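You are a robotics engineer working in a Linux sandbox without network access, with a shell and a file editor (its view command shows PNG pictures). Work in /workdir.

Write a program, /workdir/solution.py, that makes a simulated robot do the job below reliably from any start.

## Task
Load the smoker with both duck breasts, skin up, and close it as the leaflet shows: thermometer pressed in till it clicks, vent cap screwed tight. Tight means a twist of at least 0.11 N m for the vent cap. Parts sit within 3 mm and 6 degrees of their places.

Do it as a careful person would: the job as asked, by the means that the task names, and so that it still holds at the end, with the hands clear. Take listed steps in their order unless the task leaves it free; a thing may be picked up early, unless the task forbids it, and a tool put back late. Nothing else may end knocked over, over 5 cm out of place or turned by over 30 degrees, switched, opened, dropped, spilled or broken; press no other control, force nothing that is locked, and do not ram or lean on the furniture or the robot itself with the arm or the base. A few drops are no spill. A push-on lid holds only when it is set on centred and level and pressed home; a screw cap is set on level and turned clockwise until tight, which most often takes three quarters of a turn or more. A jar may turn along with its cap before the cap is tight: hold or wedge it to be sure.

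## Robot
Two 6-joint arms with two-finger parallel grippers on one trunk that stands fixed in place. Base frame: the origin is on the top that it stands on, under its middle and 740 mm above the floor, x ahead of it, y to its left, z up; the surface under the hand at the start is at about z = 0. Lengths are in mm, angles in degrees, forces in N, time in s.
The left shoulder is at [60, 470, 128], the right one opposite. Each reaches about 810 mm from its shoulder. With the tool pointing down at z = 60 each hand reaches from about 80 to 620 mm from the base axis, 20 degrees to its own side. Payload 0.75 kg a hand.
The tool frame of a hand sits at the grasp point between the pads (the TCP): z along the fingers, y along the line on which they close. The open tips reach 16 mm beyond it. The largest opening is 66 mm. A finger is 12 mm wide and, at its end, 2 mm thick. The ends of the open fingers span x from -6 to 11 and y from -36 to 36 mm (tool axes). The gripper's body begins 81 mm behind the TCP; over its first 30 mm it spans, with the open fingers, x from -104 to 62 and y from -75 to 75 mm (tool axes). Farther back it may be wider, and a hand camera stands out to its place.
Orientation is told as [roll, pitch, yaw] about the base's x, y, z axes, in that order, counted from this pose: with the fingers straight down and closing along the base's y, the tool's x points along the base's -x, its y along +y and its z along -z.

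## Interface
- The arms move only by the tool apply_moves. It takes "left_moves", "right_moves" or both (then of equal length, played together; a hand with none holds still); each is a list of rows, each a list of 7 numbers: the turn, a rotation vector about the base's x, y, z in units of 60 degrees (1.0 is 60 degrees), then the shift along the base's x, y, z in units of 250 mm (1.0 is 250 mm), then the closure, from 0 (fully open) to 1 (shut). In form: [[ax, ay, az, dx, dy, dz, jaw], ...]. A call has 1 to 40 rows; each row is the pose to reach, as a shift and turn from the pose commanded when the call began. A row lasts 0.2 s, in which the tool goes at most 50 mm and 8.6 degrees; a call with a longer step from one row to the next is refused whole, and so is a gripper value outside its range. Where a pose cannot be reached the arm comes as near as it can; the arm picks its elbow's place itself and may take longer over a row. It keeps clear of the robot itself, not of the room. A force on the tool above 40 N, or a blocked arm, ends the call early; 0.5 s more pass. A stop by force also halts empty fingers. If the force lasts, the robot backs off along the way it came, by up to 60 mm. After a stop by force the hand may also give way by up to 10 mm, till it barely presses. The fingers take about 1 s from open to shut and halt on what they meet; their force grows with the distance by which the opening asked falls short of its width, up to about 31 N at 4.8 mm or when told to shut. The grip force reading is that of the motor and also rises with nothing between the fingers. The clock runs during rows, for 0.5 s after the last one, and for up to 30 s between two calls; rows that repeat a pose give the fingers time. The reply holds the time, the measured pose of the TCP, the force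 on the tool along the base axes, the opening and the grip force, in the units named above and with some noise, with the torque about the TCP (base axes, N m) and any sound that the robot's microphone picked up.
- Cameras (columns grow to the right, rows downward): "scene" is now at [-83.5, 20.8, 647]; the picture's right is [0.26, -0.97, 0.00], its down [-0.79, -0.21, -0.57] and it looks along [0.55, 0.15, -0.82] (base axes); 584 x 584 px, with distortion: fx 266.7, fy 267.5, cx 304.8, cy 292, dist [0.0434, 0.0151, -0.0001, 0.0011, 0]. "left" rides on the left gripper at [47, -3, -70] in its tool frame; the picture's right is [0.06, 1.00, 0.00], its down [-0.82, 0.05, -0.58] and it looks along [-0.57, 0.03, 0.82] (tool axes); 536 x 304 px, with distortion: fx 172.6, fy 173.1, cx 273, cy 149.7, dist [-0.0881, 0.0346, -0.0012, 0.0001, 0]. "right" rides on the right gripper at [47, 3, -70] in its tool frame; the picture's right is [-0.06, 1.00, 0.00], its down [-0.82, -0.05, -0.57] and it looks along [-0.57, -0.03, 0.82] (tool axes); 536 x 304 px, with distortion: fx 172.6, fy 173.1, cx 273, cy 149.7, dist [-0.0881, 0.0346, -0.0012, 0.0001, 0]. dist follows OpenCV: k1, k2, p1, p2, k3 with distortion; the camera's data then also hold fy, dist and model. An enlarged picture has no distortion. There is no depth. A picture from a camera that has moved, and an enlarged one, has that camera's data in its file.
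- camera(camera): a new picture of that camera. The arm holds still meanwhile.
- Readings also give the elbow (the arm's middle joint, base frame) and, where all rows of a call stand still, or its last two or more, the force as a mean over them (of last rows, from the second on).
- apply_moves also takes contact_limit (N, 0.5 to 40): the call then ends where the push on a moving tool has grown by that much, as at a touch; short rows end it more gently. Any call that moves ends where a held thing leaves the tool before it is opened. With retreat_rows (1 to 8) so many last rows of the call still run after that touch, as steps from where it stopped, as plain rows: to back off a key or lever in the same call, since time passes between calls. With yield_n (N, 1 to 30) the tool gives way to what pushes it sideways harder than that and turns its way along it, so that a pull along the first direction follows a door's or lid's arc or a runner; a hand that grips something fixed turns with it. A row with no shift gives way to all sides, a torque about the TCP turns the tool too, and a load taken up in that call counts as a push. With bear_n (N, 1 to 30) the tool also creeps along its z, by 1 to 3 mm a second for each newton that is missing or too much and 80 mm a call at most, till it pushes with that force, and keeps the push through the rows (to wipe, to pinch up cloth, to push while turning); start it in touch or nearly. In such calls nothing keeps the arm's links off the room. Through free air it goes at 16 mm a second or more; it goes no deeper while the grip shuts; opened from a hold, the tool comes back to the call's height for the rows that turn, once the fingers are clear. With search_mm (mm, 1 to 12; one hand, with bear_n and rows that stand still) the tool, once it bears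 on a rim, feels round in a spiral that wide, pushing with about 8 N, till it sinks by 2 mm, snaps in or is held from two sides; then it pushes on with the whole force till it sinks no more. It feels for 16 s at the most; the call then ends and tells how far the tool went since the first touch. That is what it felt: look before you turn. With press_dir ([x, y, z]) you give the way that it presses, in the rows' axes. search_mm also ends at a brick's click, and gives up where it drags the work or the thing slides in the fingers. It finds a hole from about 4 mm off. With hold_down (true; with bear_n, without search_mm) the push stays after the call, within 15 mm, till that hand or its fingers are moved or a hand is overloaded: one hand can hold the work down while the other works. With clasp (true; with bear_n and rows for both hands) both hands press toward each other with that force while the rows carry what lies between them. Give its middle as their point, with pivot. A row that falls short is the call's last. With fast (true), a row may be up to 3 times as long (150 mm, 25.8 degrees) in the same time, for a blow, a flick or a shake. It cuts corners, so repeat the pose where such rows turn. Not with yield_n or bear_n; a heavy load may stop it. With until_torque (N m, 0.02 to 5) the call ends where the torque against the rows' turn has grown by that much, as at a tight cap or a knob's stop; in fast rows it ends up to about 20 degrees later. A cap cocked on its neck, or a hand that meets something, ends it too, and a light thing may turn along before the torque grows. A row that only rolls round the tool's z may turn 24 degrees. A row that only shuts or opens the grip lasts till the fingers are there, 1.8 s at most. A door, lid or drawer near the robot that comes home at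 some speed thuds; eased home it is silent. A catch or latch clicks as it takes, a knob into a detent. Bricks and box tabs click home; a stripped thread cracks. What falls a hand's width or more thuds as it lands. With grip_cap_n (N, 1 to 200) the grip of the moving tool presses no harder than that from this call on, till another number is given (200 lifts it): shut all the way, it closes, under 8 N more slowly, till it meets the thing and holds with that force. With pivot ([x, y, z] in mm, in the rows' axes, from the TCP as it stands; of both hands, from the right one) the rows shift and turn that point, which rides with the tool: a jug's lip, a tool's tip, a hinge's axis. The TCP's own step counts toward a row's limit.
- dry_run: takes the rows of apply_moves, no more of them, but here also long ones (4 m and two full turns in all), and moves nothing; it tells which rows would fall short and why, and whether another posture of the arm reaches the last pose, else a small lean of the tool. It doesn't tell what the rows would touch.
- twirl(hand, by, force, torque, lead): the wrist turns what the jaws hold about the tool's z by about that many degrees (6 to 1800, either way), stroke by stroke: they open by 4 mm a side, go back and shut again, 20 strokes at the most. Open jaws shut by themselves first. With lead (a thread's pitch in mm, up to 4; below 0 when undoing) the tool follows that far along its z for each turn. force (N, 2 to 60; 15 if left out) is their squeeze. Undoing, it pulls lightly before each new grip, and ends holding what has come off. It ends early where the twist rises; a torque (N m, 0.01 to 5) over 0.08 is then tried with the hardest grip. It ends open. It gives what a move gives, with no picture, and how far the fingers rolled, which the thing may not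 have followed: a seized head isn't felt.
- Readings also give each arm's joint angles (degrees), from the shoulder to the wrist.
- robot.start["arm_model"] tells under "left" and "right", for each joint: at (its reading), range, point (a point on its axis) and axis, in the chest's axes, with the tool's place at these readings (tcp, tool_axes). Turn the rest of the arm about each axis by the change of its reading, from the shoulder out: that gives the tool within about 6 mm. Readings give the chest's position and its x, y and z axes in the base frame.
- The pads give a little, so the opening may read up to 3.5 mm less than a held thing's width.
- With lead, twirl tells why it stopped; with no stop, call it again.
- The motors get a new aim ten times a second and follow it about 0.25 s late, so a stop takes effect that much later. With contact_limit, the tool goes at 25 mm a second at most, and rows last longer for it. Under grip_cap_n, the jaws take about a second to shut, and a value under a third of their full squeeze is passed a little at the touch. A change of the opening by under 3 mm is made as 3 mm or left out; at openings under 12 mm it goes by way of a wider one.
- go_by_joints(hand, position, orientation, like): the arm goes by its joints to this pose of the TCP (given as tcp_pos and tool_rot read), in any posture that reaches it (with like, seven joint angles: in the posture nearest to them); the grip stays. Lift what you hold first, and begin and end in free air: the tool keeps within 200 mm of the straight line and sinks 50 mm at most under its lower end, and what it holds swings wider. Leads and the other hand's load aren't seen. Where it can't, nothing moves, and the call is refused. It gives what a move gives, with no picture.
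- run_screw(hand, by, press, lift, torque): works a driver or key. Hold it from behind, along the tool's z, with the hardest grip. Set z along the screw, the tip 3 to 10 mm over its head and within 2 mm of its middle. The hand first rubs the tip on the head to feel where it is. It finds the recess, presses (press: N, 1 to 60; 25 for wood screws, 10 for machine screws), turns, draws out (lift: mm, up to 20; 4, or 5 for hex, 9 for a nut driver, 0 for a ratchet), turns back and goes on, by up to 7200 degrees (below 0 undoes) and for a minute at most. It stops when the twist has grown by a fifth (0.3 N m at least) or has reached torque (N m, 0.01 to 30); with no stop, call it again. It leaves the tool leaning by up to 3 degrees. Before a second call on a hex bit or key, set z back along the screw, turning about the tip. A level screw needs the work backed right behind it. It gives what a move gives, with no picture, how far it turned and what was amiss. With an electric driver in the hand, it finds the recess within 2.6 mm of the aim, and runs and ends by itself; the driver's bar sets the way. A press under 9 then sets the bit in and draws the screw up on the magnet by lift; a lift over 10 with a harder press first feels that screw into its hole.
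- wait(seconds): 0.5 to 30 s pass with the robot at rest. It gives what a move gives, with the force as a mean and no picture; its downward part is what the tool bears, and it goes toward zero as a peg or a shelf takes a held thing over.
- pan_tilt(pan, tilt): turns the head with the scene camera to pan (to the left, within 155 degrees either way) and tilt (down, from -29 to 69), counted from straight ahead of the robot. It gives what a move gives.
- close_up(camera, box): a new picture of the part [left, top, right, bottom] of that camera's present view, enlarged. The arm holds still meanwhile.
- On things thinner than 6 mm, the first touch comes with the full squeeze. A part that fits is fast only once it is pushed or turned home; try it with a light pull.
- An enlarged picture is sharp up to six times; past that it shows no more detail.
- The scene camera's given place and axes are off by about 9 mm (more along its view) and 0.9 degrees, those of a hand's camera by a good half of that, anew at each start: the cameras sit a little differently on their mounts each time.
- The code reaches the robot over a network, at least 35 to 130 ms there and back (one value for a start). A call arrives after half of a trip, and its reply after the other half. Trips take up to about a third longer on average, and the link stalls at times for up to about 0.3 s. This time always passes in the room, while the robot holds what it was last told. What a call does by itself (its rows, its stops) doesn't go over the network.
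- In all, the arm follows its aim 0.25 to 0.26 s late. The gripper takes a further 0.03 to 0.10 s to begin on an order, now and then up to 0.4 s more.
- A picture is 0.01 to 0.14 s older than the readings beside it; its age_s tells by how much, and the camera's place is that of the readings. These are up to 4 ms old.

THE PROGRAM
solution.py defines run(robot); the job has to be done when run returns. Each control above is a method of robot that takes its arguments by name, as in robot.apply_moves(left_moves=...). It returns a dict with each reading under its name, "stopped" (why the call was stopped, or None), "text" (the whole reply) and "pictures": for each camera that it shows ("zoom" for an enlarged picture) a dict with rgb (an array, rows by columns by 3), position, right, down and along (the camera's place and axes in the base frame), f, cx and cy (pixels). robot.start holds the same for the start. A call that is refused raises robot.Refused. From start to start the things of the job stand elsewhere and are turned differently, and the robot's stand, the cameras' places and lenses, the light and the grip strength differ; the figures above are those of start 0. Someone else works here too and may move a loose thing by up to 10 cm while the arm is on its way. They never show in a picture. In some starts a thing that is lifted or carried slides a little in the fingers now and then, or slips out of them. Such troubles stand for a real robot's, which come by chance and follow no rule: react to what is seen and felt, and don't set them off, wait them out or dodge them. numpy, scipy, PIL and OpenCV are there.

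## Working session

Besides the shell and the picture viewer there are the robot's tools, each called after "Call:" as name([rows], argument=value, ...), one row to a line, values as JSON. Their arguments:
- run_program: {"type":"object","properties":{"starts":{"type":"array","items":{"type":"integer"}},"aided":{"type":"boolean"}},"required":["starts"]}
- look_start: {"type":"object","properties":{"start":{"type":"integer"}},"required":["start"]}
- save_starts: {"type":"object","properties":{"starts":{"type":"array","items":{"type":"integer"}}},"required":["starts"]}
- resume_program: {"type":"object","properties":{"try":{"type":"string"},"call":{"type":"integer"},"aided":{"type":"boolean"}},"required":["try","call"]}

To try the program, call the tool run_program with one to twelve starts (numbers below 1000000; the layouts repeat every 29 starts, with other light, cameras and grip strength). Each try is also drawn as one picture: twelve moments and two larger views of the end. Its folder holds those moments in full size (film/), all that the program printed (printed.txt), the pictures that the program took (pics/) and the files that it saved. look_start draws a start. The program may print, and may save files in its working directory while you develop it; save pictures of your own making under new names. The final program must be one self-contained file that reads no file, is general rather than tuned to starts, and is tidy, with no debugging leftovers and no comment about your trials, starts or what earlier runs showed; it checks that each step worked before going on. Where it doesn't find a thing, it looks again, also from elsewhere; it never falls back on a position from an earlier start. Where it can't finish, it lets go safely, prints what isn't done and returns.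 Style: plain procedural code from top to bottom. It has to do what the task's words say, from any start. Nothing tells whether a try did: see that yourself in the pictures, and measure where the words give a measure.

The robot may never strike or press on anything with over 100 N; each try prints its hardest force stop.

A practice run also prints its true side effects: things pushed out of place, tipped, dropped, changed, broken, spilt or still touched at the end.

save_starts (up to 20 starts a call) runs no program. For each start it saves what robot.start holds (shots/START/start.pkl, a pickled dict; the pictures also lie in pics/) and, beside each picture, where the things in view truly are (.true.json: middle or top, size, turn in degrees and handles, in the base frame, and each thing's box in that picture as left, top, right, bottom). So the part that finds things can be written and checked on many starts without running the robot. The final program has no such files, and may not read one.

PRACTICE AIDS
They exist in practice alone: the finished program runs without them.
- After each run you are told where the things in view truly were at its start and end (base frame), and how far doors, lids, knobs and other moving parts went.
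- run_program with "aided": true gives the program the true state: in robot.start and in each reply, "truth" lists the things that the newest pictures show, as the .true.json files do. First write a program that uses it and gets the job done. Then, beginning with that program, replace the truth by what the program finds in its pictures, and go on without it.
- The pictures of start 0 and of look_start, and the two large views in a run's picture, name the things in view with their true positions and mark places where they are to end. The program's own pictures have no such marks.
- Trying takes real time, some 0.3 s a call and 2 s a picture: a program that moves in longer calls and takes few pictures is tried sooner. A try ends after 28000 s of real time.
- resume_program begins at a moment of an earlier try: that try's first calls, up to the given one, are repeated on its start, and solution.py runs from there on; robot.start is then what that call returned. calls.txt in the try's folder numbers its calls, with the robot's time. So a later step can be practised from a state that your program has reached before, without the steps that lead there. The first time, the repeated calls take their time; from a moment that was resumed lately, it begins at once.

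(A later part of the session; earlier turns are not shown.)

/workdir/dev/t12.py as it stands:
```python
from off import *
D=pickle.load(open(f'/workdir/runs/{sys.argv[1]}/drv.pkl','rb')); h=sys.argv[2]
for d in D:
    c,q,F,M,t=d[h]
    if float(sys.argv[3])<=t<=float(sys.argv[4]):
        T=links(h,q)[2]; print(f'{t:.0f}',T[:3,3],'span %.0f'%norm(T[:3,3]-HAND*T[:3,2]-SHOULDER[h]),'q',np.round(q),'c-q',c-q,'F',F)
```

Call:
run_program(starts=[221,222,223,224,225,226,227,228,229,230,231,232], aided=true)

```text
start 221: the program ran to its end; ended at 745 s after 782 calls; force stops 0; side effects: none; picture: runs/026_start221/film.png
truly, at the start (base frame, mm): smoker pan middle [357.0, 118.0, 47.0], turned -92.0 degrees; steel cup middle [280.0, 331.0, 17.0], turned -6.0 degrees; oak chip puck middle [397.0, 336.0, 19.0], turned -121.0 degrees; drip tray middle [264.0, 528.0, 20.0], turned 115.0 degrees; wire rack middle [456.0, 527.0, 37.0], turned -88.0 degrees; duck breast middle [280.0, -165.0, 22.0], turned -85.0 degrees; duck breast middle [280.0, -255.0, 22.0], turned -93.0 degrees; smoker lid middle [443.0, -190.0, 29.0], turned -90.0 degrees; dial thermometer middle [283.0, -333.0, 22.0], turned 99.0 degrees; vent cap middle [171.0, -50.0, 9.0], turned -36.0 degrees; duck board middle [373.0, -210.0, 22.0], turned -90.0 degrees; rack board middle [370.0, 480.0, 5.0], turned -88.0 degrees; smoker leaflet middle [650.0, 146.0, 133.0], turned -89.0 degrees
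truly, at the end (base frame, mm): smoker pan middle [357.0, 118.0, 47.0], turned -92.0 degrees; steel cup middle [358.0, 117.0, 12.0], turned -25.0 degrees; oak chip puck middle [358.0, 118.0, 19.0], turned -151.0 degrees; drip tray middle [356.0, 117.0, 41.0], turned 88.0 degrees; wire rack middle [358.0, 118.0, 62.0], turned -93.0 degrees; duck breast middle [356.0, 66.0, 75.0], turned -94.0 degrees; duck breast middle [359.0, 167.0, 75.0], turned 87.0 degrees; smoker lid middle [356.0, 118.0, 107.0], turned -92.0 degrees; dial thermometer middle [352.0, 20.0, 97.0], turned 82.0 degrees; vent cap middle [360.0, 206.0, 107.0], turned 8.0 degrees; blue tea towel middle [324.0, -489.0, 27.0], its own corners [[218.0, -420.0, 1.0], [353.0, -493.0, 1.0], [464.0, -475.0, 4.0], [229.0, -460.0, 38.0]], 15% lying open; rack board middle [370.0, 480.0, 5.0], turned -88.0 degrees; duck board middle [373.0, -210.0, 22.0], turned -90.0 degrees
The smoker is loaded and closed.

start 222: the program ran to its end; ended at 742 s after 831 calls; force stops 0; side effects: none; picture: runs/026_start222/film.png
truly, at the start (base frame, mm): smoker pan middle [308.0, 20.0, 47.0], turned -90.0 degrees; steel cup middle [219.0, 259.0, 17.0], turned 131.0 degrees; oak chip puck middle [332.0, 210.0, 19.0], turned -97.0 degrees; drip tray middle [285.0, 428.0, 20.0], turned -90.0 degrees; wire rack middle [451.0, 413.0, 37.0], turned -89.0 degrees; duck breast middle [209.0, -202.0, 20.0], turned 7.0 degrees; duck breast middle [280.0, -355.0, 22.0], turned -93.0 degrees; smoker lid middle [490.0, -325.0, 29.0], turned 175.0 degrees; dial thermometer middle [263.0, -430.0, 35.0], turned -90.0 degrees; vent cap middle [282.0, -173.0, 18.0], turned 92.0 degrees; duck board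 middle [373.0, -310.0, 22.0], turned -90.0 degrees; rack board middle [364.0, 367.0, 5.0], turned -89.0 degrees; smoker leaflet middle [646.0, 37.0, 133.0], turned -89.0 degrees
truly, at the end (base frame, mm): smoker pan middle [308.0, 20.0, 47.0], turned -90.0 degrees; steel cup middle [309.0, 19.0, 12.0], turned 115.0 degrees; oak chip puck middle [308.0, 20.0, 19.0], turned -70.0 degrees; drip tray middle [308.0, 19.0, 41.0], turned -90.0 degrees; wire rack middle [307.0, 19.0, 62.0], turned -90.0 degrees; smoker lid middle [307.0, 21.0, 107.0], turned -90.0 degrees; dial thermometer middle [307.0, -77.0, 97.0], turned -45.0 degrees; vent cap middle [307.0, 109.0, 107.0], turned 77.0 degrees; blue tea towel middle [324.0, -589.0, 27.0], its own corners [[218.0, -519.0, 1.0], [353.0, -593.0, 1.0], [464.0, -575.0, 4.0], [230.0, -560.0, 38.0]], 15% lying open; rack board middle [364.0, 367.0, 5.0], turned -89.0 degrees; duck board middle [373.0, -310.0, 22.0], turned -90.0 degrees
The smoker is loaded and closed.

start 223: the program ran to its end; ended at 1224 s after 1430 calls; force stops 0; side effects: none; picture: runs/026_start223/film.png
truly, at the start (base frame, mm): smoker pan middle [343.0, 71.0, 47.0], turned -154.0 degrees; steel cup middle [306.0, 273.0, 17.0], turned -25.0 degrees; oak chip puck middle [430.0, 279.0, 19.0], turned 111.0 degrees; drip tray middle [295.0, 460.0, 20.0], turned -90.0 degrees; wire rack middle [460.0, 460.0, 37.0], turned -90.0 degrees; duck breast middle [282.0, -168.0, 22.0], turned 106.0 degrees; duck breast middle [280.0, -305.0, 22.0], turned -93.0 degrees; smoker lid middle [511.0, -297.0, 29.0], turned 91.0 degrees; dial thermometer middle [363.0, -380.0, 22.0], turned -111.0 degrees; vent cap middle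 [154.0, -135.0, 9.0], turned 96.0 degrees; duck board middle [373.0, -260.0, 22.0], turned -90.0 degrees; rack board middle [373.0, 415.0, 5.0], turned -90.0 degrees; smoker leaflet middle [647.0, 132.0, 133.0], turned -88.0 degrees
truly, at the end (base frame, mm): smoker pan middle [343.0, 71.0, 47.0], turned -154.0 degrees; steel cup middle [343.0, 70.0, 12.0], turned -30.0 degrees; oak chip puck middle [343.0, 71.0, 19.0], turned 95.0 degrees; drip tray middle [342.0, 71.0, 41.0], turned -154.0 degrees; wire rack middle [343.0, 71.0, 62.0], turned -155.0 degrees; duck breast middle [299.0, 51.0, 75.0], turned -158.0 degrees; smoker lid middle [342.0, 72.0, 107.0], turned 25.0 degrees; dial thermometer middle [431.0, 114.0, 97.0], turned -34.0 degrees; vent cap middle [263.0, 34.0, 107.0], turned 83.0 degrees; blue tea towel middle [324.0, -539.0, 27.0], its own corners [[218.0, -469.0, 1.0], [353.0, -543.0, 1.0], [464.0, -525.0, 4.0], [230.0, -510.0, 38.0]], 15% lying open; rack board middle [373.0, 415.0, 5.0], turned -90.0 degrees; duck board middle [373.0, -260.0, 22.0], turned -90.0 degrees
The smoker is loaded and closed.

start 224: the program ran to its end; ended at 936 s after 978 calls; force stops 0; side effects: none; picture: runs/026_start224/film.png
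truly, at the start (base frame, mm): smoker pan middle [308.0, 120.0, 47.0], turned -90.0 degrees; steel cup middle [448.0, 320.0, 17.0], turned 14.0 degrees; oak chip puck middle [279.0, 306.0, 19.0], turned 97.0 degrees; drip tray middle [295.0, 510.0, 20.0], turned -90.0 degrees; wire rack middle [460.0, 510.0, 37.0], turned -90.0 degrees; duck breast middle [264.0, -167.0, 22.0], turned -86.0 degrees; duck breast middle [263.0, -257.0, 22.0], turned -94.0 degrees; smoker lid middle [495.0, -243.0, 29.0], turned -22.0 degrees; dial thermometer middle [126.0, -311.0, 25.0], turned 37.0 degrees; vent cap middle [215.0, -69.0, 18.0], turned 23.0 degrees; duck board middle [357.0, -213.0, 22.0], turned -91.0 degrees; rack board middle [373.0, 465.0, 5.0], turned -90.0 degrees; smoker leaflet middle [649.0, 123.0, 133.0], turned -90.0 degrees
truly, at the end (base frame, mm): smoker pan middle [308.0, 120.0, 47.0], turned -90.0 degrees; steel cup middle [309.0, 120.0, 12.0], turned -34.0 degrees; oak chip puck middle [309.0, 120.0, 19.0], turned 81.0 degrees; drip tray middle [308.0, 119.0, 41.0], turned -90.0 degrees; wire rack middle [308.0, 120.0, 62.0], turned -90.0 degrees; duck breast middle [309.0, 70.0, 75.0], turned 88.0 degrees; duck breast middle [307.0, 169.0, 75.0], turned -92.0 degrees; smoker lid middle [308.0, 121.0, 107.0], turned 90.0 degrees; dial thermometer middle [309.0, 219.0, 97.0], turned 36.0 degrees; vent cap middle [308.0, 33.0, 107.0], turned 41.0 degrees; blue tea towel middle [324.0, -489.0, 27.0], its own corners [[218.0, -420.0, 1.0], [353.0, -493.0, 1.0], [464.0, -475.0, 4.0], [229.0, -460.0, 38.0]], 15% lying open; rack board middle [373.0, 465.0, 5.0], turned -90.0 degrees; duck board middle [357.0, -213.0, 22.0], turned -91.0 degrees
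The smoker is loaded and closed.

start 225: the program ran to its end; ended at 871 s after 966 calls; force stops 0; side effects: none; picture: runs/026_start225/film.png
truly, at the start (base frame, mm): smoker pan middle [371.0, 121.0, 47.0], turned -141.0 degrees; steel cup middle [224.0, 334.0, 17.0], turned -157.0 degrees; oak chip puck middle [425.0, 316.0, 19.0], turned -3.0 degrees; drip tray middle [244.0, 517.0, 20.0], turned -92.0 degrees; wire rack middle [460.0, 510.0, 37.0], turned -90.0 degrees; duck breast middle [134.0, -158.0, 13.0], turned 71.0 degrees; duck breast middle [124.0, -303.0, 13.0], turned 33.0 degrees; smoker lid middle [447.0, -207.0, 29.0], turned -89.0 degrees; dial thermometer middle [263.0, -330.0, 35.0], turned -90.0 degrees; vent cap middle [300.0, -152.0, 18.0], turned 163.0 degrees; duck board middle [373.0, -210.0, 22.0], turned -90.0 degrees; rack board middle [373.0, 465.0, 5.0], turned -90.0 degrees; smoker leaflet middle [643.0, 120.0, 133.0], turned -90.0 degrees
truly, at the end (base frame, mm): smoker pan middle [371.0, 121.0, 47.0], turned -141.0 degrees; steel cup middle [371.0, 120.0, 12.0], turned -162.0 degrees; oak chip puck middle [371.0, 119.0, 19.0], turned -39.0 degrees; drip tray middle [372.0, 121.0, 41.0], turned -141.0 degrees; wire rack middle [370.0, 120.0, 62.0], turned -141.0 degrees; smoker lid middle [371.0, 121.0, 107.0], turned 38.0 degrees; dial thermometer middle [448.0, 182.0, 97.0], turned 24.0 degrees; vent cap middle [302.0, 67.0, 107.0], turned 117.0 degrees; blue tea towel middle [324.0, -489.0, 27.0], its own corners [[218.0, -420.0, 1.0], [353.0, -493.0, 1.0], [464.0, -475.0, 4.0], [229.0, -460.0, 38.0]], 15% lying open; rack board middle [373.0, 465.0, 5.0], turned -90.0 degrees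; duck board middle [374.0, -210.0, 22.0], turned -90.0 degrees
The smoker is loaded and closed.

start 226: the program ran to its end; ended at 1031 s after 1149 calls; force stops 0; side effects: none; picture: runs/026_start226/film.png
truly, at the start (base frame, mm): smoker pan middle [349.0, 35.0, 47.0], turned 7.0 degrees; steel cup middle [263.0, 285.0, 17.0], turned -90.0 degrees; oak chip puck middle [404.0, 307.0, 19.0], turned -155.0 degrees; drip tray middle [297.0, 469.0, 20.0], turned -92.0 degrees; wire rack middle [460.0, 460.0, 37.0], turned -90.0 degrees; duck breast middle [132.0, -144.0, 13.0], turned 3.0 degrees; duck breast middle [280.0, -305.0, 22.0], turned -93.0 degrees; smoker lid middle [480.0, -295.0, 29.0], turned 70.0 degrees; dial thermometer middle [263.0, -380.0, 35.0], turned -90.0 degrees; vent cap middle [309.0, -129.0, 18.0], turned 155.0 degrees; duck board middle [373.0, -260.0, 22.0], turned -90.0 degrees; smoker leaflet middle [643.0, 70.0, 133.0], turned -90.0 degrees; rack board middle [373.0, 415.0, 5.0], turned -90.0 degrees
truly, at the end (base frame, mm): smoker pan middle [349.0, 36.0, 47.0], turned 7.0 degrees; steel cup middle [348.0, 36.0, 12.0], turned -93.0 degrees; oak chip puck middle [347.0, 36.0, 19.0], turned -178.0 degrees; drip tray middle [349.0, 36.0, 41.0], turned -173.0 degrees; wire rack middle [348.0, 37.0, 62.0], turned -173.0 degrees; duck breast middle [301.0, 31.0, 75.0], turned 6.0 degrees; smoker lid middle [349.0, 36.0, 107.0], turned 6.0 degrees; dial thermometer middle [446.0, 47.0, 97.0], turned -128.0 degrees; vent cap middle [261.0, 27.0, 107.0], turned 171.0 degrees; blue tea towel middle [324.0, -539.0, 27.0], its own corners [[218.0, -470.0, 1.0], [353.0, -543.0, 1.0], [464.0, -525.0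, 4.0], [229.0, -510.0, 38.0]], 15% lying open; rack board middle [373.0, 415.0, 5.0], turned -90.0 degrees; duck board middle [373.0, -260.0, 22.0], turned -90.0 degrees
The smoker is loaded and closed.

start 227: the program ran to its end; ended at 1165 s after 1113 calls; force stops 0; side effects: none; picture: runs/026_start227/film.png
truly, at the start (base frame, mm): smoker pan middle [340.0, -12.0, 47.0], turned -13.0 degrees; steel cup middle [216.0, 187.0, 17.0], turned 140.0 degrees; oak chip puck middle [370.0, 174.0, 19.0], turned -56.0 degrees; drip tray middle [291.0, 367.0, 20.0], turned -92.0 degrees; wire rack middle [456.0, 362.0, 37.0], turned -92.0 degrees; duck breast middle [280.0, -315.0, 22.0], turned -85.0 degrees; duck breast middle [280.0, -405.0, 22.0], turned -93.0 degrees; smoker lid middle [443.0, -340.0, 29.0], turned -90.0 degrees; dial thermometer middle [263.0, -480.0, 35.0], turned -90.0 degrees; vent cap middle [153.0, -210.0, 9.0], turned -41.0 degrees; duck board middle [373.0, -360.0, 22.0], turned -90.0 degrees; rack board middle [368.0, 320.0, 5.0], turned -92.0 degrees; smoker leaflet middle [652.0, -11.0, 133.0], turned -90.0 degrees
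truly, at the end (base frame, mm): smoker pan middle [339.0, -12.0, 47.0], turned -14.0 degrees; steel cup middle [339.0, -13.0, 12.0], turned 139.0 degrees; oak chip puck middle [339.0, -13.0, 19.0], turned -70.0 degrees; drip tray middle [341.0, -12.0, 41.0], turned 166.0 degrees; wire rack middle [340.0, -12.0, 62.0], turned 166.0 degrees; duck breast middle [387.0, -25.0, 75.0], turned -15.0 degrees; smoker lid middle [340.0, -12.0, 107.0], turned -14.0 degrees; dial thermometer middle [435.0, -35.0, 97.0], turned -41.0 degrees; vent cap middle [254.0, 10.0, 107.0], turned -71.0 degrees; blue tea towel middle [324.0, -639.0, 27.0], its own corners [[218.0, -569.0, 1.0], [353.0, -643.0, 1.0], [464.0, -625.0, 4.0], [230.0, -610.0, 38.0]], 15% lying open; duck board middle [373.0, -360.0, 22.0], turned -90.0 degrees; rack board middle [368.0, 320.0, 5.0], turned -92.0 degrees
The smoker is loaded and closed.

start 228: the program ran to its end; ended at 739 s after 779 calls; force stops 0; side effects: none; picture: runs/026_start228/film.png
truly, at the start (base frame, mm): smoker pan middle [326.0, 85.0, 47.0], turned -175.0 degrees; steel cup middle [291.0, 298.0, 14.0], turned -154.0 degrees; oak chip puck middle [394.0, 300.0, 17.0], turned -165.0 degrees; drip tray middle [294.0, 518.0, 20.0], turned -91.0 degrees; wire rack middle [459.0, 514.0, 37.0], turned -91.0 degrees; duck breast middle [125.0, -157.0, 13.0], turned 158.0 degrees; duck breast middle [280.0, -255.0, 22.0], turned -93.0 degrees; smoker lid middle [509.0, -257.0, 27.0], turned 103.0 degrees; dial thermometer middle [275.0, -342.0, 35.0], turned -100.0 degrees; vent cap middle [127.0, -285.0, 9.0], turned -170.0 degrees; duck board middle [373.0, -210.0, 22.0], turned -90.0 degrees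; smoker leaflet middle [643.0, 120.0, 133.0], turned -90.0 degrees; rack board middle [371.0, 471.0, 5.0], turned -91.0 degrees
truly, at the end (base frame, mm): smoker pan middle [326.0, 85.0, 47.0], turned -175.0 degrees; steel cup middle [325.0, 84.0, 12.0], turned -162.0 degrees; oak chip puck middle [326.0, 83.0, 19.0], turned -178.0 degrees; drip tray middle [327.0, 85.0, 41.0], turned -175.0 degrees; wire rack middle [326.0, 85.0, 62.0], turned -175.0 degrees; duck breast middle [277.0, 80.0, 75.0], turned 4.0 degrees; smoker lid middle [325.0, 86.0, 107.0], turned -175.0 degrees; dial thermometer middle [228.0, 77.0, 97.0], turned -65.0 degrees; vent cap middle [413.0, 94.0, 107.0], turned 124.0 degrees; blue tea towel middle [324.0, -489.0, 27.0], its own corners [[218.0, -419.0, 1.0], [353.0, -493.0, 1.0], [464.0, -475.0, 4.0], [230.0, -460.0, 38.0]], 15% lying open; rack board middle [371.0, 471.0, 5.0], turned -91.0 degrees; duck board middle [373.0, -210.0, 22.0], turned -90.0 degrees
The smoker is loaded and closed.

start 229: the program ran to its end; ended at 748 s after 830 calls; force stops 0; side effects: none; picture: runs/026_start229/film.png
truly, at the start (base frame, mm): smoker pan middle [371.0, 27.0, 47.0], turned -7.0 degrees; steel cup middle [236.0, 219.0, 17.0], turned 19.0 degrees; oak chip puck middle [397.0, 225.0, 19.0], turned 175.0 degrees; drip tray middle [295.0, 410.0, 20.0], turned -90.0 degrees; wire rack middle [460.0, 410.0, 37.0], turned -90.0 degrees; duck breast middle [280.0, -265.0, 22.0], turned -85.0 degrees; duck breast middle [280.0, -355.0, 22.0], turned -93.0 degrees; smoker lid middle [443.0, -290.0, 29.0], turned -90.0 degrees; dial thermometer middle [292.0, -523.0, 27.0], turned 141.0 degrees; vent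 cap middle [168.0, -205.0, 9.0], turned 105.0 degrees; rack board middle [373.0, 365.0, 5.0], turned -90.0 degrees; duck board middle [373.0, -310.0, 22.0], turned -90.0 degrees; smoker leaflet middle [644.0, 57.0, 133.0], turned -90.0 degrees
truly, at the end (base frame, mm): smoker pan middle [371.0, 29.0, 47.0], turned -8.0 degrees; steel cup middle [370.0, 28.0, 12.0], turned 12.0 degrees; oak chip puck middle [370.0, 28.0, 19.0], turned 161.0 degrees; drip tray middle [373.0, 28.0, 41.0], turned 172.0 degrees; wire rack middle [371.0, 28.0, 62.0], turned 172.0 degrees; duck breast middle [420.0, 22.0, 75.0], turned -10.0 degrees; smoker lid middle [371.0, 29.0, 107.0], turned -8.0 degrees; dial thermometer middle [468.0, 16.0, 97.0], turned 31.0 degrees; vent cap middle [284.0, 41.0, 107.0], turned 82.0 degrees; blue tea towel middle [323.0, -588.0, 24.0], its own corners [[223.0, -520.0, 1.0], [354.0, -594.0, 1.0], [462.0, -576.0, 3.0], [216.0, -550.0, 22.0]], 15% lying open; rack board middle [373.0, 365.0, 5.0], turned -90.0 degrees; duck board middle [373.0, -310.0, 22.0], turned -90.0 degrees
The smoker is loaded and closed.

start 230: the program ran to its end; ended at 758 s after 808 calls; force stops 0; side effects: none; picture: runs/026_start230/film.png
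truly, at the start (base frame, mm): smoker pan middle [314.0, 27.0, 47.0], turned -88.0 degrees; steel cup middle [263.0, 235.0, 17.0], turned -90.0 degrees; oak chip puck middle [436.0, 214.0, 19.0], turned -177.0 degrees; drip tray middle [254.0, 428.0, 20.0], turned -100.0 degrees; wire rack middle [460.0, 410.0, 37.0], turned -90.0 degrees; duck breast middle [224.0, -260.0, 22.0], turned -108.0 degrees; duck breast middle [280.0, -355.0, 22.0], turned -93.0 degrees; smoker lid middle [443.0, -290.0, 29.0], turned -90.0 degrees; dial thermometer middle [263.0, -430.0, 35.0], turned -90.0 degrees; vent cap middle [257.0, -154.0, 15.0], turned 28.0 degrees; duck board middle [373.0, -310.0, 22.0], turned -90.0 degrees; rack board middle [373.0, 365.0, 5.0], turned -90.0 degrees; smoker leaflet middle [641.0, -27.0, 133.0], turned -90.0 degrees
truly, at the end (base frame, mm): smoker pan middle [314.0, 28.0, 47.0], turned -88.0 degrees; steel cup middle [313.0, 27.0, 12.0], turned -106.0 degrees; oak chip puck middle [314.0, 27.0, 19.0], turned 155.0 degrees; drip tray middle [314.0, 28.0, 41.0], turned -88.0 degrees; wire rack middle [314.0, 28.0, 62.0], turned -89.0 degrees; smoker lid middle [313.0, 29.0, 107.0], turned -88.0 degrees; dial thermometer middle [316.0, -69.0, 97.0], turned -44.0 degrees; vent cap middle [310.0, 117.0, 107.0], turned 20.0 degrees; blue tea towel middle [324.0, -589.0, 27.0], its own corners [[218.0, -519.0, 1.0], [353.0, -593.0, 1.0], [464.0, -575.0, 4.0], [230.0, -560.0, 38.0]], 15% lying open; rack board middle [373.0, 365.0, 5.0], turned -90.0 degrees; duck board middle [373.0, -310.0, 22.0], turned -90.0 degrees
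The smoker is loaded and closed.

start 231: the program ran to its end; ended at 694 s after 720 calls; force stops 0; side effects: none; picture: runs/026_start231/film.png
truly, at the start (base frame, mm): smoker pan middle [313.0, -64.0, 47.0], turned -17.0 degrees; steel cup middle [262.0, 148.0, 17.0], turned 29.0 degrees; oak chip puck middle [429.0, 184.0, 19.0], turned -39.0 degrees; drip tray middle [278.0, 354.0, 20.0], turned -87.0 degrees; wire rack middle [443.0, 363.0, 37.0], turned -87.0 degrees; duck breast middle [280.0, -315.0, 22.0], turned -85.0 degrees; duck breast middle [280.0, -405.0, 22.0], turned -93.0 degrees; smoker lid middle [443.0, -340.0, 29.0], turned -90.0 degrees; dial thermometer middle [263.0, -480.0, 35.0], turned -90.0 degrees; vent cap middle [50.0, -245.0, 9.0], turned 14.0 degrees; duck board middle [373.0, -360.0, 22.0], turned -90.0 degrees; rack board middle [358.0, 314.0, 5.0], turned -87.0 degrees; smoker leaflet middle [648.0, -37.0, 133.0], turned -91.0 degrees; blue tea towel middle [324.0, -639.0, 27.0], its own corners [[218.0, -569.0, 1.0], [353.0, -643.0, 1.0], [464.0, -625.0, 4.0], [230.0, -610.0, 38.0]], 15% lying open
truly, at the end (base frame, mm): smoker pan middle [312.0, -64.0, 47.0], turned -17.0 degrees; steel cup middle [311.0, -65.0, 12.0], turned -19.0 degrees; drip tray middle [313.0, -66.0, 41.0], turned 163.0 degrees; wire rack middle [314.0, -65.0, 62.0], turned 163.0 degrees; duck breast middle [360.0, -80.0, 75.0], turned -18.0 degrees; duck breast middle [265.0, -51.0, 75.0], turned -19.0 degrees; smoker lid middle [312.0, -65.0, 107.0], turned -17.0 degrees; dial thermometer middle [405.0, -94.0, 97.0], turned -33.0 degrees; vent cap middle [227.0, -39.0, 107.0], turned -19.0 degrees; blue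 tea towel middle [324.0, -639.0, 27.0], its own corners [[218.0, -569.0, 1.0], [353.0, -643.0, 1.0], [464.0, -625.0, 4.0], [230.0, -610.0, 38.0]], 15% lying open; duck board middle [373.0, -360.0, 22.0], turned -90.0 degrees; rack board middle [358.0, 314.0, 5.0], turned -87.0 degrees
The smoker is loaded and closed.

start 232: the program ran to its end; ended at 1391 s after 1238 calls; force stops 15, the hardest at 40 N; side effects: none; picture: runs/026_start232/film.png
truly, at the start (base frame, mm): smoker pan middle [319.0, 218.0, 47.0], turned -89.0 degrees; steel cup middle [227.0, 439.0, 17.0], turned -53.0 degrees; oak chip puck middle [381.0, 404.0, 19.0], turned 178.0 degrees; drip tray middle [239.0, 620.0, 20.0], turned 90.0 degrees; wire rack middle [460.0, 610.0, 37.0], turned -90.0 degrees; duck breast middle [132.0, -14.0, 13.0], turned 147.0 degrees; duck breast middle [280.0, -155.0, 22.0], turned -93.0 degrees; smoker lid middle [443.0, -90.0, 29.0], turned -90.0 degrees; dial thermometer middle [238.0, -226.0, 34.0], turned -90.0 degrees; vent cap middle [314.0, 14.0, 18.0], turned -3.0 degrees; blue tea towel middle [324.0, -389.0, 27.0], its own corners [[218.0, -320.0, 1.0], [353.0, -393.0, 1.0], [464.0, -375.0, 4.0], [229.0, -360.0, 38.0]], 15% lying open; rack board middle [373.0, 565.0, 5.0], turned -90.0 degrees; smoker leaflet middle [643.0, 220.0, 133.0], turned -90.0 degrees; duck board middle [373.0, -110.0, 22.0], turned -90.0 degrees
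truly, at the end (base frame, mm): smoker pan middle [333.0, 433.0, 47.0], turned -91.0 degrees; steel cup middle [334.0, 433.0, 12.0], turned -113.0 degrees; oak chip puck middle [335.0, 433.0, 19.0], turned 134.0 degrees; drip tray middle [332.0, 433.0, 41.0], turned 89.0 degrees; wire rack middle [334.0, 431.0, 62.0], turned -90.0 degrees; duck breast middle [240.0, 156.0, 13.0], turned -3.0 degrees; smoker lid middle [333.0, 434.0, 107.0], turned 89.0 degrees; dial thermometer middle [262.0, 382.0, 123.0], turned -31.0 degrees; vent cap middle [279.0, 22.0, 18.0], turned 62.0 degrees; blue tea towel middle [324.0, -389.0, 27.0], its own corners [[218.0, -320.0, 1.0], [353.0, -393.0, 1.0], [464.0, -375.0, 4.0], [229.0, -360.0, 38.0]], 15% lying open; rack board middle [351.0, 719.0, 5.0], turned -90.0 degrees
Not done: thermometer, cap
```

```bash
cd /workdir/dev; rm -rf src_v3; cp -r src src_v3; python lg.py 026
```

```text
== 221 L18 cu:l0 pu:l0 tr:l0 ra:l0 du1:r32 du2:r16 > du2:l24 li:r32 th:r16 ca:l0 END t744 cpu56
      cup -1,-1,4 | puc 0,-1,10 | tra -1,1,30 y0 | rac 0,-1,34 y-1 | duc -52,-1,62 y-2 | duc 49,-0,62 y-1 | lid -0,1,88 y0 | the -98,2,72 | cap 88,0,98
== 222 L19 cu:l0 pu:l0 tr:l0 ra:l0 du1:r0 du2:r24 [359 in_place duck2] [359 seated duck2 right] [359 in_place duck2] du2:l0 li:r8 th:r0 ca:r24 END t742 cpu69
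      cup 1,1,4 | puc 0,0,10 | tra 1,0,30 y0 | rac 1,-1,34 y0 | duc 50,-3,62 y-1 | duc -50,-2,62 y-2 | lid -1,-1,88 y0 | the 97,-1,72 | cap -89,-1,98
== 223 L20 cu:l0 pu:l0 [157 close_in tray left] [160 take tray left] tr:l0 ra:l0 [248 put rack] du1:r16 [350 in_place duck1] [350 seated duck1 right] [350 in_place duck1] du1:l0 du2:r16 > du2:l16 [489 put duck2] [496 plan duck2 none] [496 plan duck2 none] [512 plan duck2 none] [512 plan duck2 none] [529 plan duck2 none] [529 plan duck2 none] [545 plan duck2 none] [545 plan duck2 none] [561 plan duck2 none] [561 plan duck2 none] [577 plan duck2 none] [577 plan duck2 none] [593 plan duck2 none] [593 plan duck2 none] [633 in_place rack] du2:l8 > du1:l0 > [689 mend ['rack', 'duck1', 'duck2'] false] ra:l0 du1:l0 du2:l0 li:r24 th:r48 ca:r8 END t1224 cpu186
      cup -0,-1,4 | puc 0,0,10 | tra -1,0,30 y0 | rac 0,0,34 y-1 | duc -48,1,62 y-4 | duc 50,0,62 y-3 | lid -0,1,88 y-1 | the 98,0,72 | cap -88,2,98
== 224 L21 cu:l0 pu:l0 tr:l0 ra:l0 du1:r24 du2:r16 > du2:l16 li:r32 th:r164 th:l164 > [601 in_place thermometer] [601 seated thermometer left] [601 in_place thermometer] th:l0 ca:l8 END t936 cpu70
      cup -0,-1,4 | puc -0,-1,10 | tra -1,0,30 y0 | rac 0,0,34 y0 | duc -50,-1,62 y-2 | duc 49,1,62 y-2 | lid 1,-0,88 y0 | the 99,-1,72 | cap -87,0,98
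== 225 L22 cu:l0 pu:l0 tr:l0 ra:l0 du1:r16 > du1:l0 du2:r16 > du2:l0 li:r40 th:r8 > th:l32 ca:r16 END t871 cpu80
      cup -1,-1,4 | puc -1,-2,10 | tra 1,-1,30 y0 | rac -1,-0,34 y0 | duc -51,1,62 y-2 | duc 49,0,62 y-2 | lid -0,-0,88 y-1 | the 98,-1,72 | cap -88,2,98
== 226 L23 cu:l0 pu:l0 tr:l0 ra:l8 du1:r8 du2:l16 [413 put duck2] li:r16 [498 put lid] [513 put lid] > li:r16 [572 put lid] [586 put lid] > [636 SLIP] [636 take lid left] li:r16 [678 put lid] th:r32 ca:r8 END t1031 cpu79
      cup -1,0,4 | puc -2,0,10 | tra -0,0,30 y0 | rac -1,1,34 y0 | duc -48,1,62 y-1 | duc 50,1,62 y-1 | lid -0,0,88 y-1 | the 98,-1,72 | cap -88,2,98
== 227 L24 cu:l8 pu:l16 tr:l8 [219 in_place tray] [219 seated tray left] [219 plan tray none] [253 plan tray none] [288 plan tray none] [321 plan tray none] [355 plan tray none] [401 close_in tray right] [404 take tray right] [422 plan tray none] [460 plan tray none] [496 plan tray none] [531 plan tray none] [557 in_place tray] tr:r8 ra:l13 du1:r0 du2:r8 li:r8 th:r16 ca:r0 END t1164 cpu306
      cup 0,-1,4 | puc 0,-1,10 | tra 2,0,30 y0 | rac 1,0,34 y0 | duc -50,-0,62 y-1 | duc 50,-1,62 y-1 | lid 1,0,88 y0 | the 99,1,72 | cap -88,1,98
== 228 L25 cu:l0 pu:l0 tr:l0 ra:l0 du1:r16 du2:l24 li:r24 th:r16 ca:r32 [510 put cap] END t739 cpu51
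      cup -1,-1,4 | puc -0,-2,10 | tra 1,-0,30 y0 | rac -0,-0,34 y0 | duc -49,-1,62 y-1 | duc 50,2,62 y-1 | lid -1,1,88 y0 | the -98,1,72 | cap 88,1,98
== 229 L26 [69 close_in cup left] [72 take cup left] cu:l8 pu:l8 tr:l8 ra:l8 du1:r8 du2:r24 li:r16 th:r164 th:l163 > ca:r8 END t748 cpu54
      cup -1,-1,4 | puc -1,-1,10 | tra 2,-1,30 y0 | rac 0,-1,34 y0 | duc -50,-1,62 y-1 | duc 50,-0,62 y-2 | lid 0,0,88 y0 | the 98,1,72 | cap -88,-0,98
== 230 L27 cu:l0 pu:l0 tr:l0 ra:l0 du1:r0 du2:r32 li:r8 th:r0 ca:r32 END t758 cpu52
      cup 1,-1,4 | puc 1,-0,10 | tra 0,0,30 y0 | rac 0,0,34 y-1 | duc 51,-1,62 y-1 | duc -51,-1,62 y-1 | lid -1,-1,88 y0 | the 97,-1,72 | cap -89,-1,98
== 231 L28 cu:l0 > cu:r0 pu:l16 tr:l16 ra:l19 du1:r0 du2:r0 li:r0 th:r0 ca:r8 END t694 cpu55
      cup -1,-1,4 | puc 1,-2,10 | tra 2,-2,30 y0 | rac 2,-0,34 y0 | duc -49,-1,62 y-2 | duc 51,-1,62 y-1 | lid 0,-1,88 y0 | the 98,-2,72 | cap -89,-1,98
== 232 L0 cu:l0 pu:l0 tr:l0 ra:l0 du1:r8 > du1:l0 du2:l0 [341 SLIP] [341 travel left false] [341 put duck2] du2:l0 [405 in_place duck1] [405 mend ['duck1'] false] [411 plan duck1 none] [451 plan duck1 none] [489 plan duck1 none] [531 close_in duck1 left] [534 take duck1 left] [564 close_in duck1 left] [567 take duck1 left] [601 close_in duck1 left] [604 take duck1 left] [629 close_in duck1 left] [632 take duck1 left] [661 close_in duck1 left] [664 take duck1 left] du1:l0 li:l32 [754 STOP the force on the tool passed its limit at 40] [754 travel left false] [754 put lid] [759 STOP the force on the tool passed its limit at 40] [759 travel left false] [763 STOP the force on the tool passed its limit at 40] [763 travel left false] [763 put lid] [765 STOP the force on the tool passed its limit at 40] [767 STOP the force on the tool passed its limit at 40] [767 travel left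 false] [771 STOP the force on 
      cup -0,1,4 | puc -0,2,10 | tra 0,-1,30 y0 | rac 2,1,34 y1 | duc -49,2,62 y-1 | duc 139,-69,45 y-86 t99 | lid -1,-0,88 y0 | the 52,-70,148 t180
```

View /workdir/runs/026_start232/film.png

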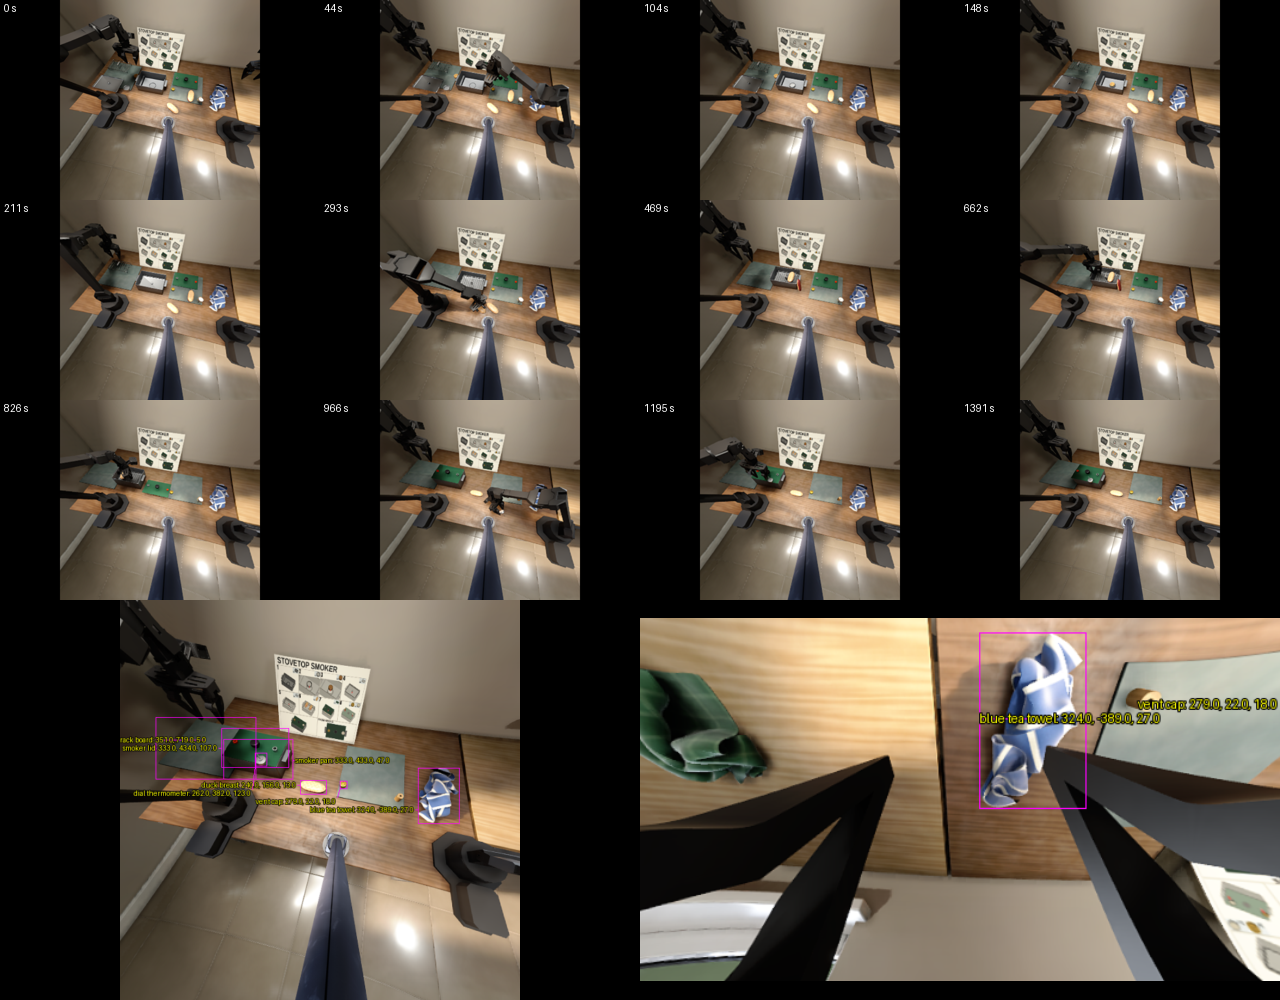

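```bash
cd /workdir/runs; awk -F'[][]' '$2>=336 && $2<=412' 026_start232/log.txt | grep -v -e 'see.* pan ' -e 'see.* s \(lid\|cap\|therm\)' -e ' off ' -e jaw | cut -c1-125 | head -44; cd ../dev; python t12.py 026_start232 left 742 800 | cut -c1-170 | head -30
```

```text
[341]   STOP stopped in row 25 (left hand): the held thing left the tool; the commanded pose is now the measured one
[341] TRAVEL left False
[341] PUT duck2 False cpu 35
[349]   detect pan scene #188 0.60 361.6 286.8 0.7 yaw 92 tilt 1
[349] LOCATE_PAN True cpu 38
[349]   detect duck2 scene #188 0.30 184.8 470.3 6.2 yaw 0 tilt 3
[349]   hunt duck2 scene #188 0.58 351.3 331.9 72.4 yaw 95 tilt 1
[349]   detect duck2 scene #188 0.45 352.5 209.3 62.8 yaw 95 tilt 2
[349]   see#201 s duck2 ok q0.73 n95 m0.2 d -0.6 0.7 0.4 -0.4 0.2 -0.7
[349] TAKE_STOCK duck2 True cpu 53
[349] RECOVER duck2 True cpu 53
[349] TRUE duck1 138.6 -69.3 45.0 yaw -86 tilt 99 | believed -44.1 -9.3 72.8 tilt 1
[349] TRUE duck2 -49.1 -0.4 62.0 yaw -2 tilt 0 | believed -44.1 -9.3 72.8 tilt 1
[372]   see#203 l duck2 ok q0.58 n96 m1.8 d 5.6 -9.0 -8.8 -1.0 -1.6 -1.0
[372] INSPECT duck2 True cpu 54
[372] LOCATE duck2 True cpu 54
[372] PLAN duck2 left seat lean 0 50.0 0.0 62.0 180
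[376]   see#204 l duck2 ok q0.59 n88 m0.7 d 0.9 -1.0 -0.6 -0.1 -0.1 0.0
[378]   see#205 l duck2 ok q0.66 n77 m0.6 d 0.0 -0.5 -0.1 -0.0 -0.0 -0.5
[379]   see#206 l duck2 ok q0.64 n64 m0.7 d 0.2 -0.1 0.6 0.0 -0.0 0.1
[379] CLOSE_IN duck2 left True cpu 54
[383]   see#207 l duck2 ok q0.64 n60 m1.0 d 0.9 -0.5 -0.5 -0.5 0.5 -0.3
[383] TAKE duck2 left True cpu 54
[383] PLAN duck2 left seat lean 1 50.0 0.0 62.0 180
[385]   see#208 l duck2 ok q0.60 n59 m0.4 d 0.0 0.2 -0.1 0.5 -0.1 -0.0
[385]   see#209 s duck2 ok q0.70 n47 m0.7 d -0.3 -0.3 -0.1 -0.1 -0.2 0.0
[388]   see#210 l duck2 ok q0.61 n59 m0.3 d 0.1 0.1 -0.0 0.1 -0.1 -0.1
[388]   see#211 s duck2 ok q0.66 n47 m1.4 d -0.5 -0.5 -0.0 0.6 0.4 -0.0
[390]   see#212 l duck2 ok q0.65 n59 m0.7 d 0.1 -0.2 -0.0 -0.7 0.0 0.1
[390]   see#213 s duck2 ok q0.62 n45 m0.5 d 0.1 0.4 -0.1 -0.2 0.0 -0.1
[392]   see#214 l duck2 ok q0.65 n59 m0.1 d 0.0 0.0 0.1 -0.0 -0.0 -0.0
[392]   see#215 s duck2 ok q0.73 n45 m0.9 d -0.5 -0.1 -0.3 -0.1 0.1 0.0
[396]   see#216 l duck2 ok q0.68 n59 m0.3 d 0.1 0.1 -0.0 -0.1 -0.0 -0.0
[396]   see#217 s duck2 ok q0.69 n45 m0.1 d -0.0 -0.0 0.0 0.1 0.0 0.0
[396] PUT duck2 True cpu 56
[401]   see#218 l duck2 ok q0.66 n79 m0.5 d 0.5 -0.4 -0.0 0.8 -0.1 0.0
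[405]   see#219 s duck2 ok q0.67 n97 m0.8 d -0.1 -0.0 -0.2 -0.9 -0.3 0.1
[405]   see#220 s duck2 ok q0.68 n97 m0.3 d -0.1 -0.1 0.0 -0.0 -0.0 0.2
[405] IN_PLACE duck2 True cpu 56
[405] SEATED duck2 left True cpu 56
[405] TRUE duck2 50.1 0.4 62.0 yaw -2 tilt 0 | believed 49.7 0.8 62.0 tilt 0
[405] INSTALL duck2 True cpu 56
[405]   see#222 s rack ok q0.73 n135 m0.9 d 0.7 -0.1 0.0 0.0 0.2 -0.2
[405]   see#223 s rack ok q0.74 n134 m0.5 d 0.0 0.0 0.0 0.0 0.1 -0.0
745 [421.4 -60.   99.7] span 554 q [-55.  40.  59.  -4.  49.   7.] c-q [ 0.1 -0.1 -1.2 -0.3  0.1  0.5] F [-10.8, 15.8, -2.6]
746 [421.3 -60.9 100.4] span 555 q [-55.  41.  59.  -4.  49.   8.] c-q [ 0.1 -0.3 -0.6 -0.4 -0.4  0.3] F [-11.3, 14.9, -3.3]
747 [431.6 -78.5  67.5] span 566 q [-55.  47.  53.  -4.  48.   8.] c-q [-0.1 -0.3 -1.4 -0.1 -0.1 -0.5] F [-11.3, 17.2, -0.7]
749 [440.8 -92.7  42.8] span 578 q [-55.  53.  46.  -3.  48.   7.] c-q [-0.1 -0.4 -1.   0.1  0.1 -0.5] F [-12.8, 19.3, -1.3]
751 [440.8 -92.9  42.7] span 579 q [-55.  54.  45.  -3.  49.   6.] c-q [-0.  -0.6 -0.3 -0.4 -0.5  0.4] F [-8.3, 11.9, 2.0]
753 [439.8 -92.5  58.6] span 584 q [-55.  54.  42.  -3.  53.   6.] c-q [ 0.  -5.4 -1.4  0.1  0.2 -0.2] F [4.7, -6.2, -13.3]
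754 [438.  -89.4  55.2] span 584 q [-55.  53.  42.  -3.  54.   6.] c-q [ 33.2 -70.   86.1 -23.4 -13.7  46. ] F [-0.7, 2.0, -1.3]
757 [441.6 -95.8 104.4] span 594 q [-55.  53.  34.  -3.  60.   5.] c-q [ 0.1 -4.7  2.3  0.  -1.  -0.2] F [-0.1, 0.5, -10.7]
759 [443.6 -97.  109.4] span 594 q [-55.  53.  34.  -3.  60.   6.] c-q [ 66.5 -94.8 101.2 -27.7  15.6  70.5] F [-6.4, 10.4, -6.2]
763 [440.2 -93.5 106.9] span 594 q [-55.  53.  34.  -3.  62.   6.] c-q [   7.7  -31.3   27.9    8.9   35.7 -100.7] F [2.1, -4.0, -0.6]
765 [441.2 -95.3 120.6] span 597 q [-55.  53.  31.  -3.  63.   5.] c-q [ 0.  -6.4 -0.7  0.   2.4 -0.3] F [-15.7, 22.1, -8.6]
767 [443.  -95.4 121.7] span 597 q [-55.  53.  31.  -3.  63.   6.] c-q [ 33.  -83.1  98.9 -18.   -6.3  40.1] F [-16.2, 22.2, -9.9]
771 [441.3 -93.3 126.3] span 598 q [-55.  53.  30.  -3.  65.   5.] c-q [ 21.5 -59.7  87.9 -18.4 -27.4  34.2] F [-16.2, 22.9, -9.2]
774 [439.5 -91.6 135.6] span 600 q [-55.  54.  27.  -3.  68.   5.] c-q [ 0.  -8.5  4.2  0.1 -0.6 -0.4] F [6.5, -9.6, 0.7]
777 [440.5 -92.1 134. ] span 599 q [-55.  53.  28.  -3.  67.   6.] c-q [ 10.3 -54.7  76.2  -6.  -18.4  14.5] F [6.6, -11.3, 0.2]
783 [430.8 -73.9 180.6] span 605 q [-55.  53.  18.  -2.  79.   2.] c-q [  3.9 -25.3  32.8   5.1   8.2 -58.6] F [-7.8, 11.7, -7.0]
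786 [431.3 -74.1 160.8] span 604 q [-55.  54.  20.  -2.  79.   3.] c-q [ -0.  -15.2  12.   -0.1  -3.3   0.2] F [-1.7, 3.0, -1.8]
790 [432.4 -74.7 136.4] span 603 q [-55.  55.  22.  -2.  77.   3.] c-q [  1.9 -26.3  35.5  -0.9 -13.9   3.1] F [-0.5, 0.9, -5.5]
795 [431.  -76.9 136.8] span 603 q [-56.  55.  22.  -1.  77.   2.] c-q [ -7.9 -27.9  48.1   8.3 -25.7 -13.2] F [-2.4, 3.7, -2.1]
796 [430.8 -75.8 103.7] span 602 q [-56.  57.  24.  -1.  75.   2.] c-q [ -0.  -13.9   7.2   0.   -0.7  -0. ] F [0.2, 0.1, -1.7]
798 [428.5 -71.6  71.6] span 600 q [-55.  58.  28.  -1.  74.   2.] c-q [  5.8 -45.1  61.1  -2.4 -20.1   7.8] F [-10.8, 15.8, -5.1]
```

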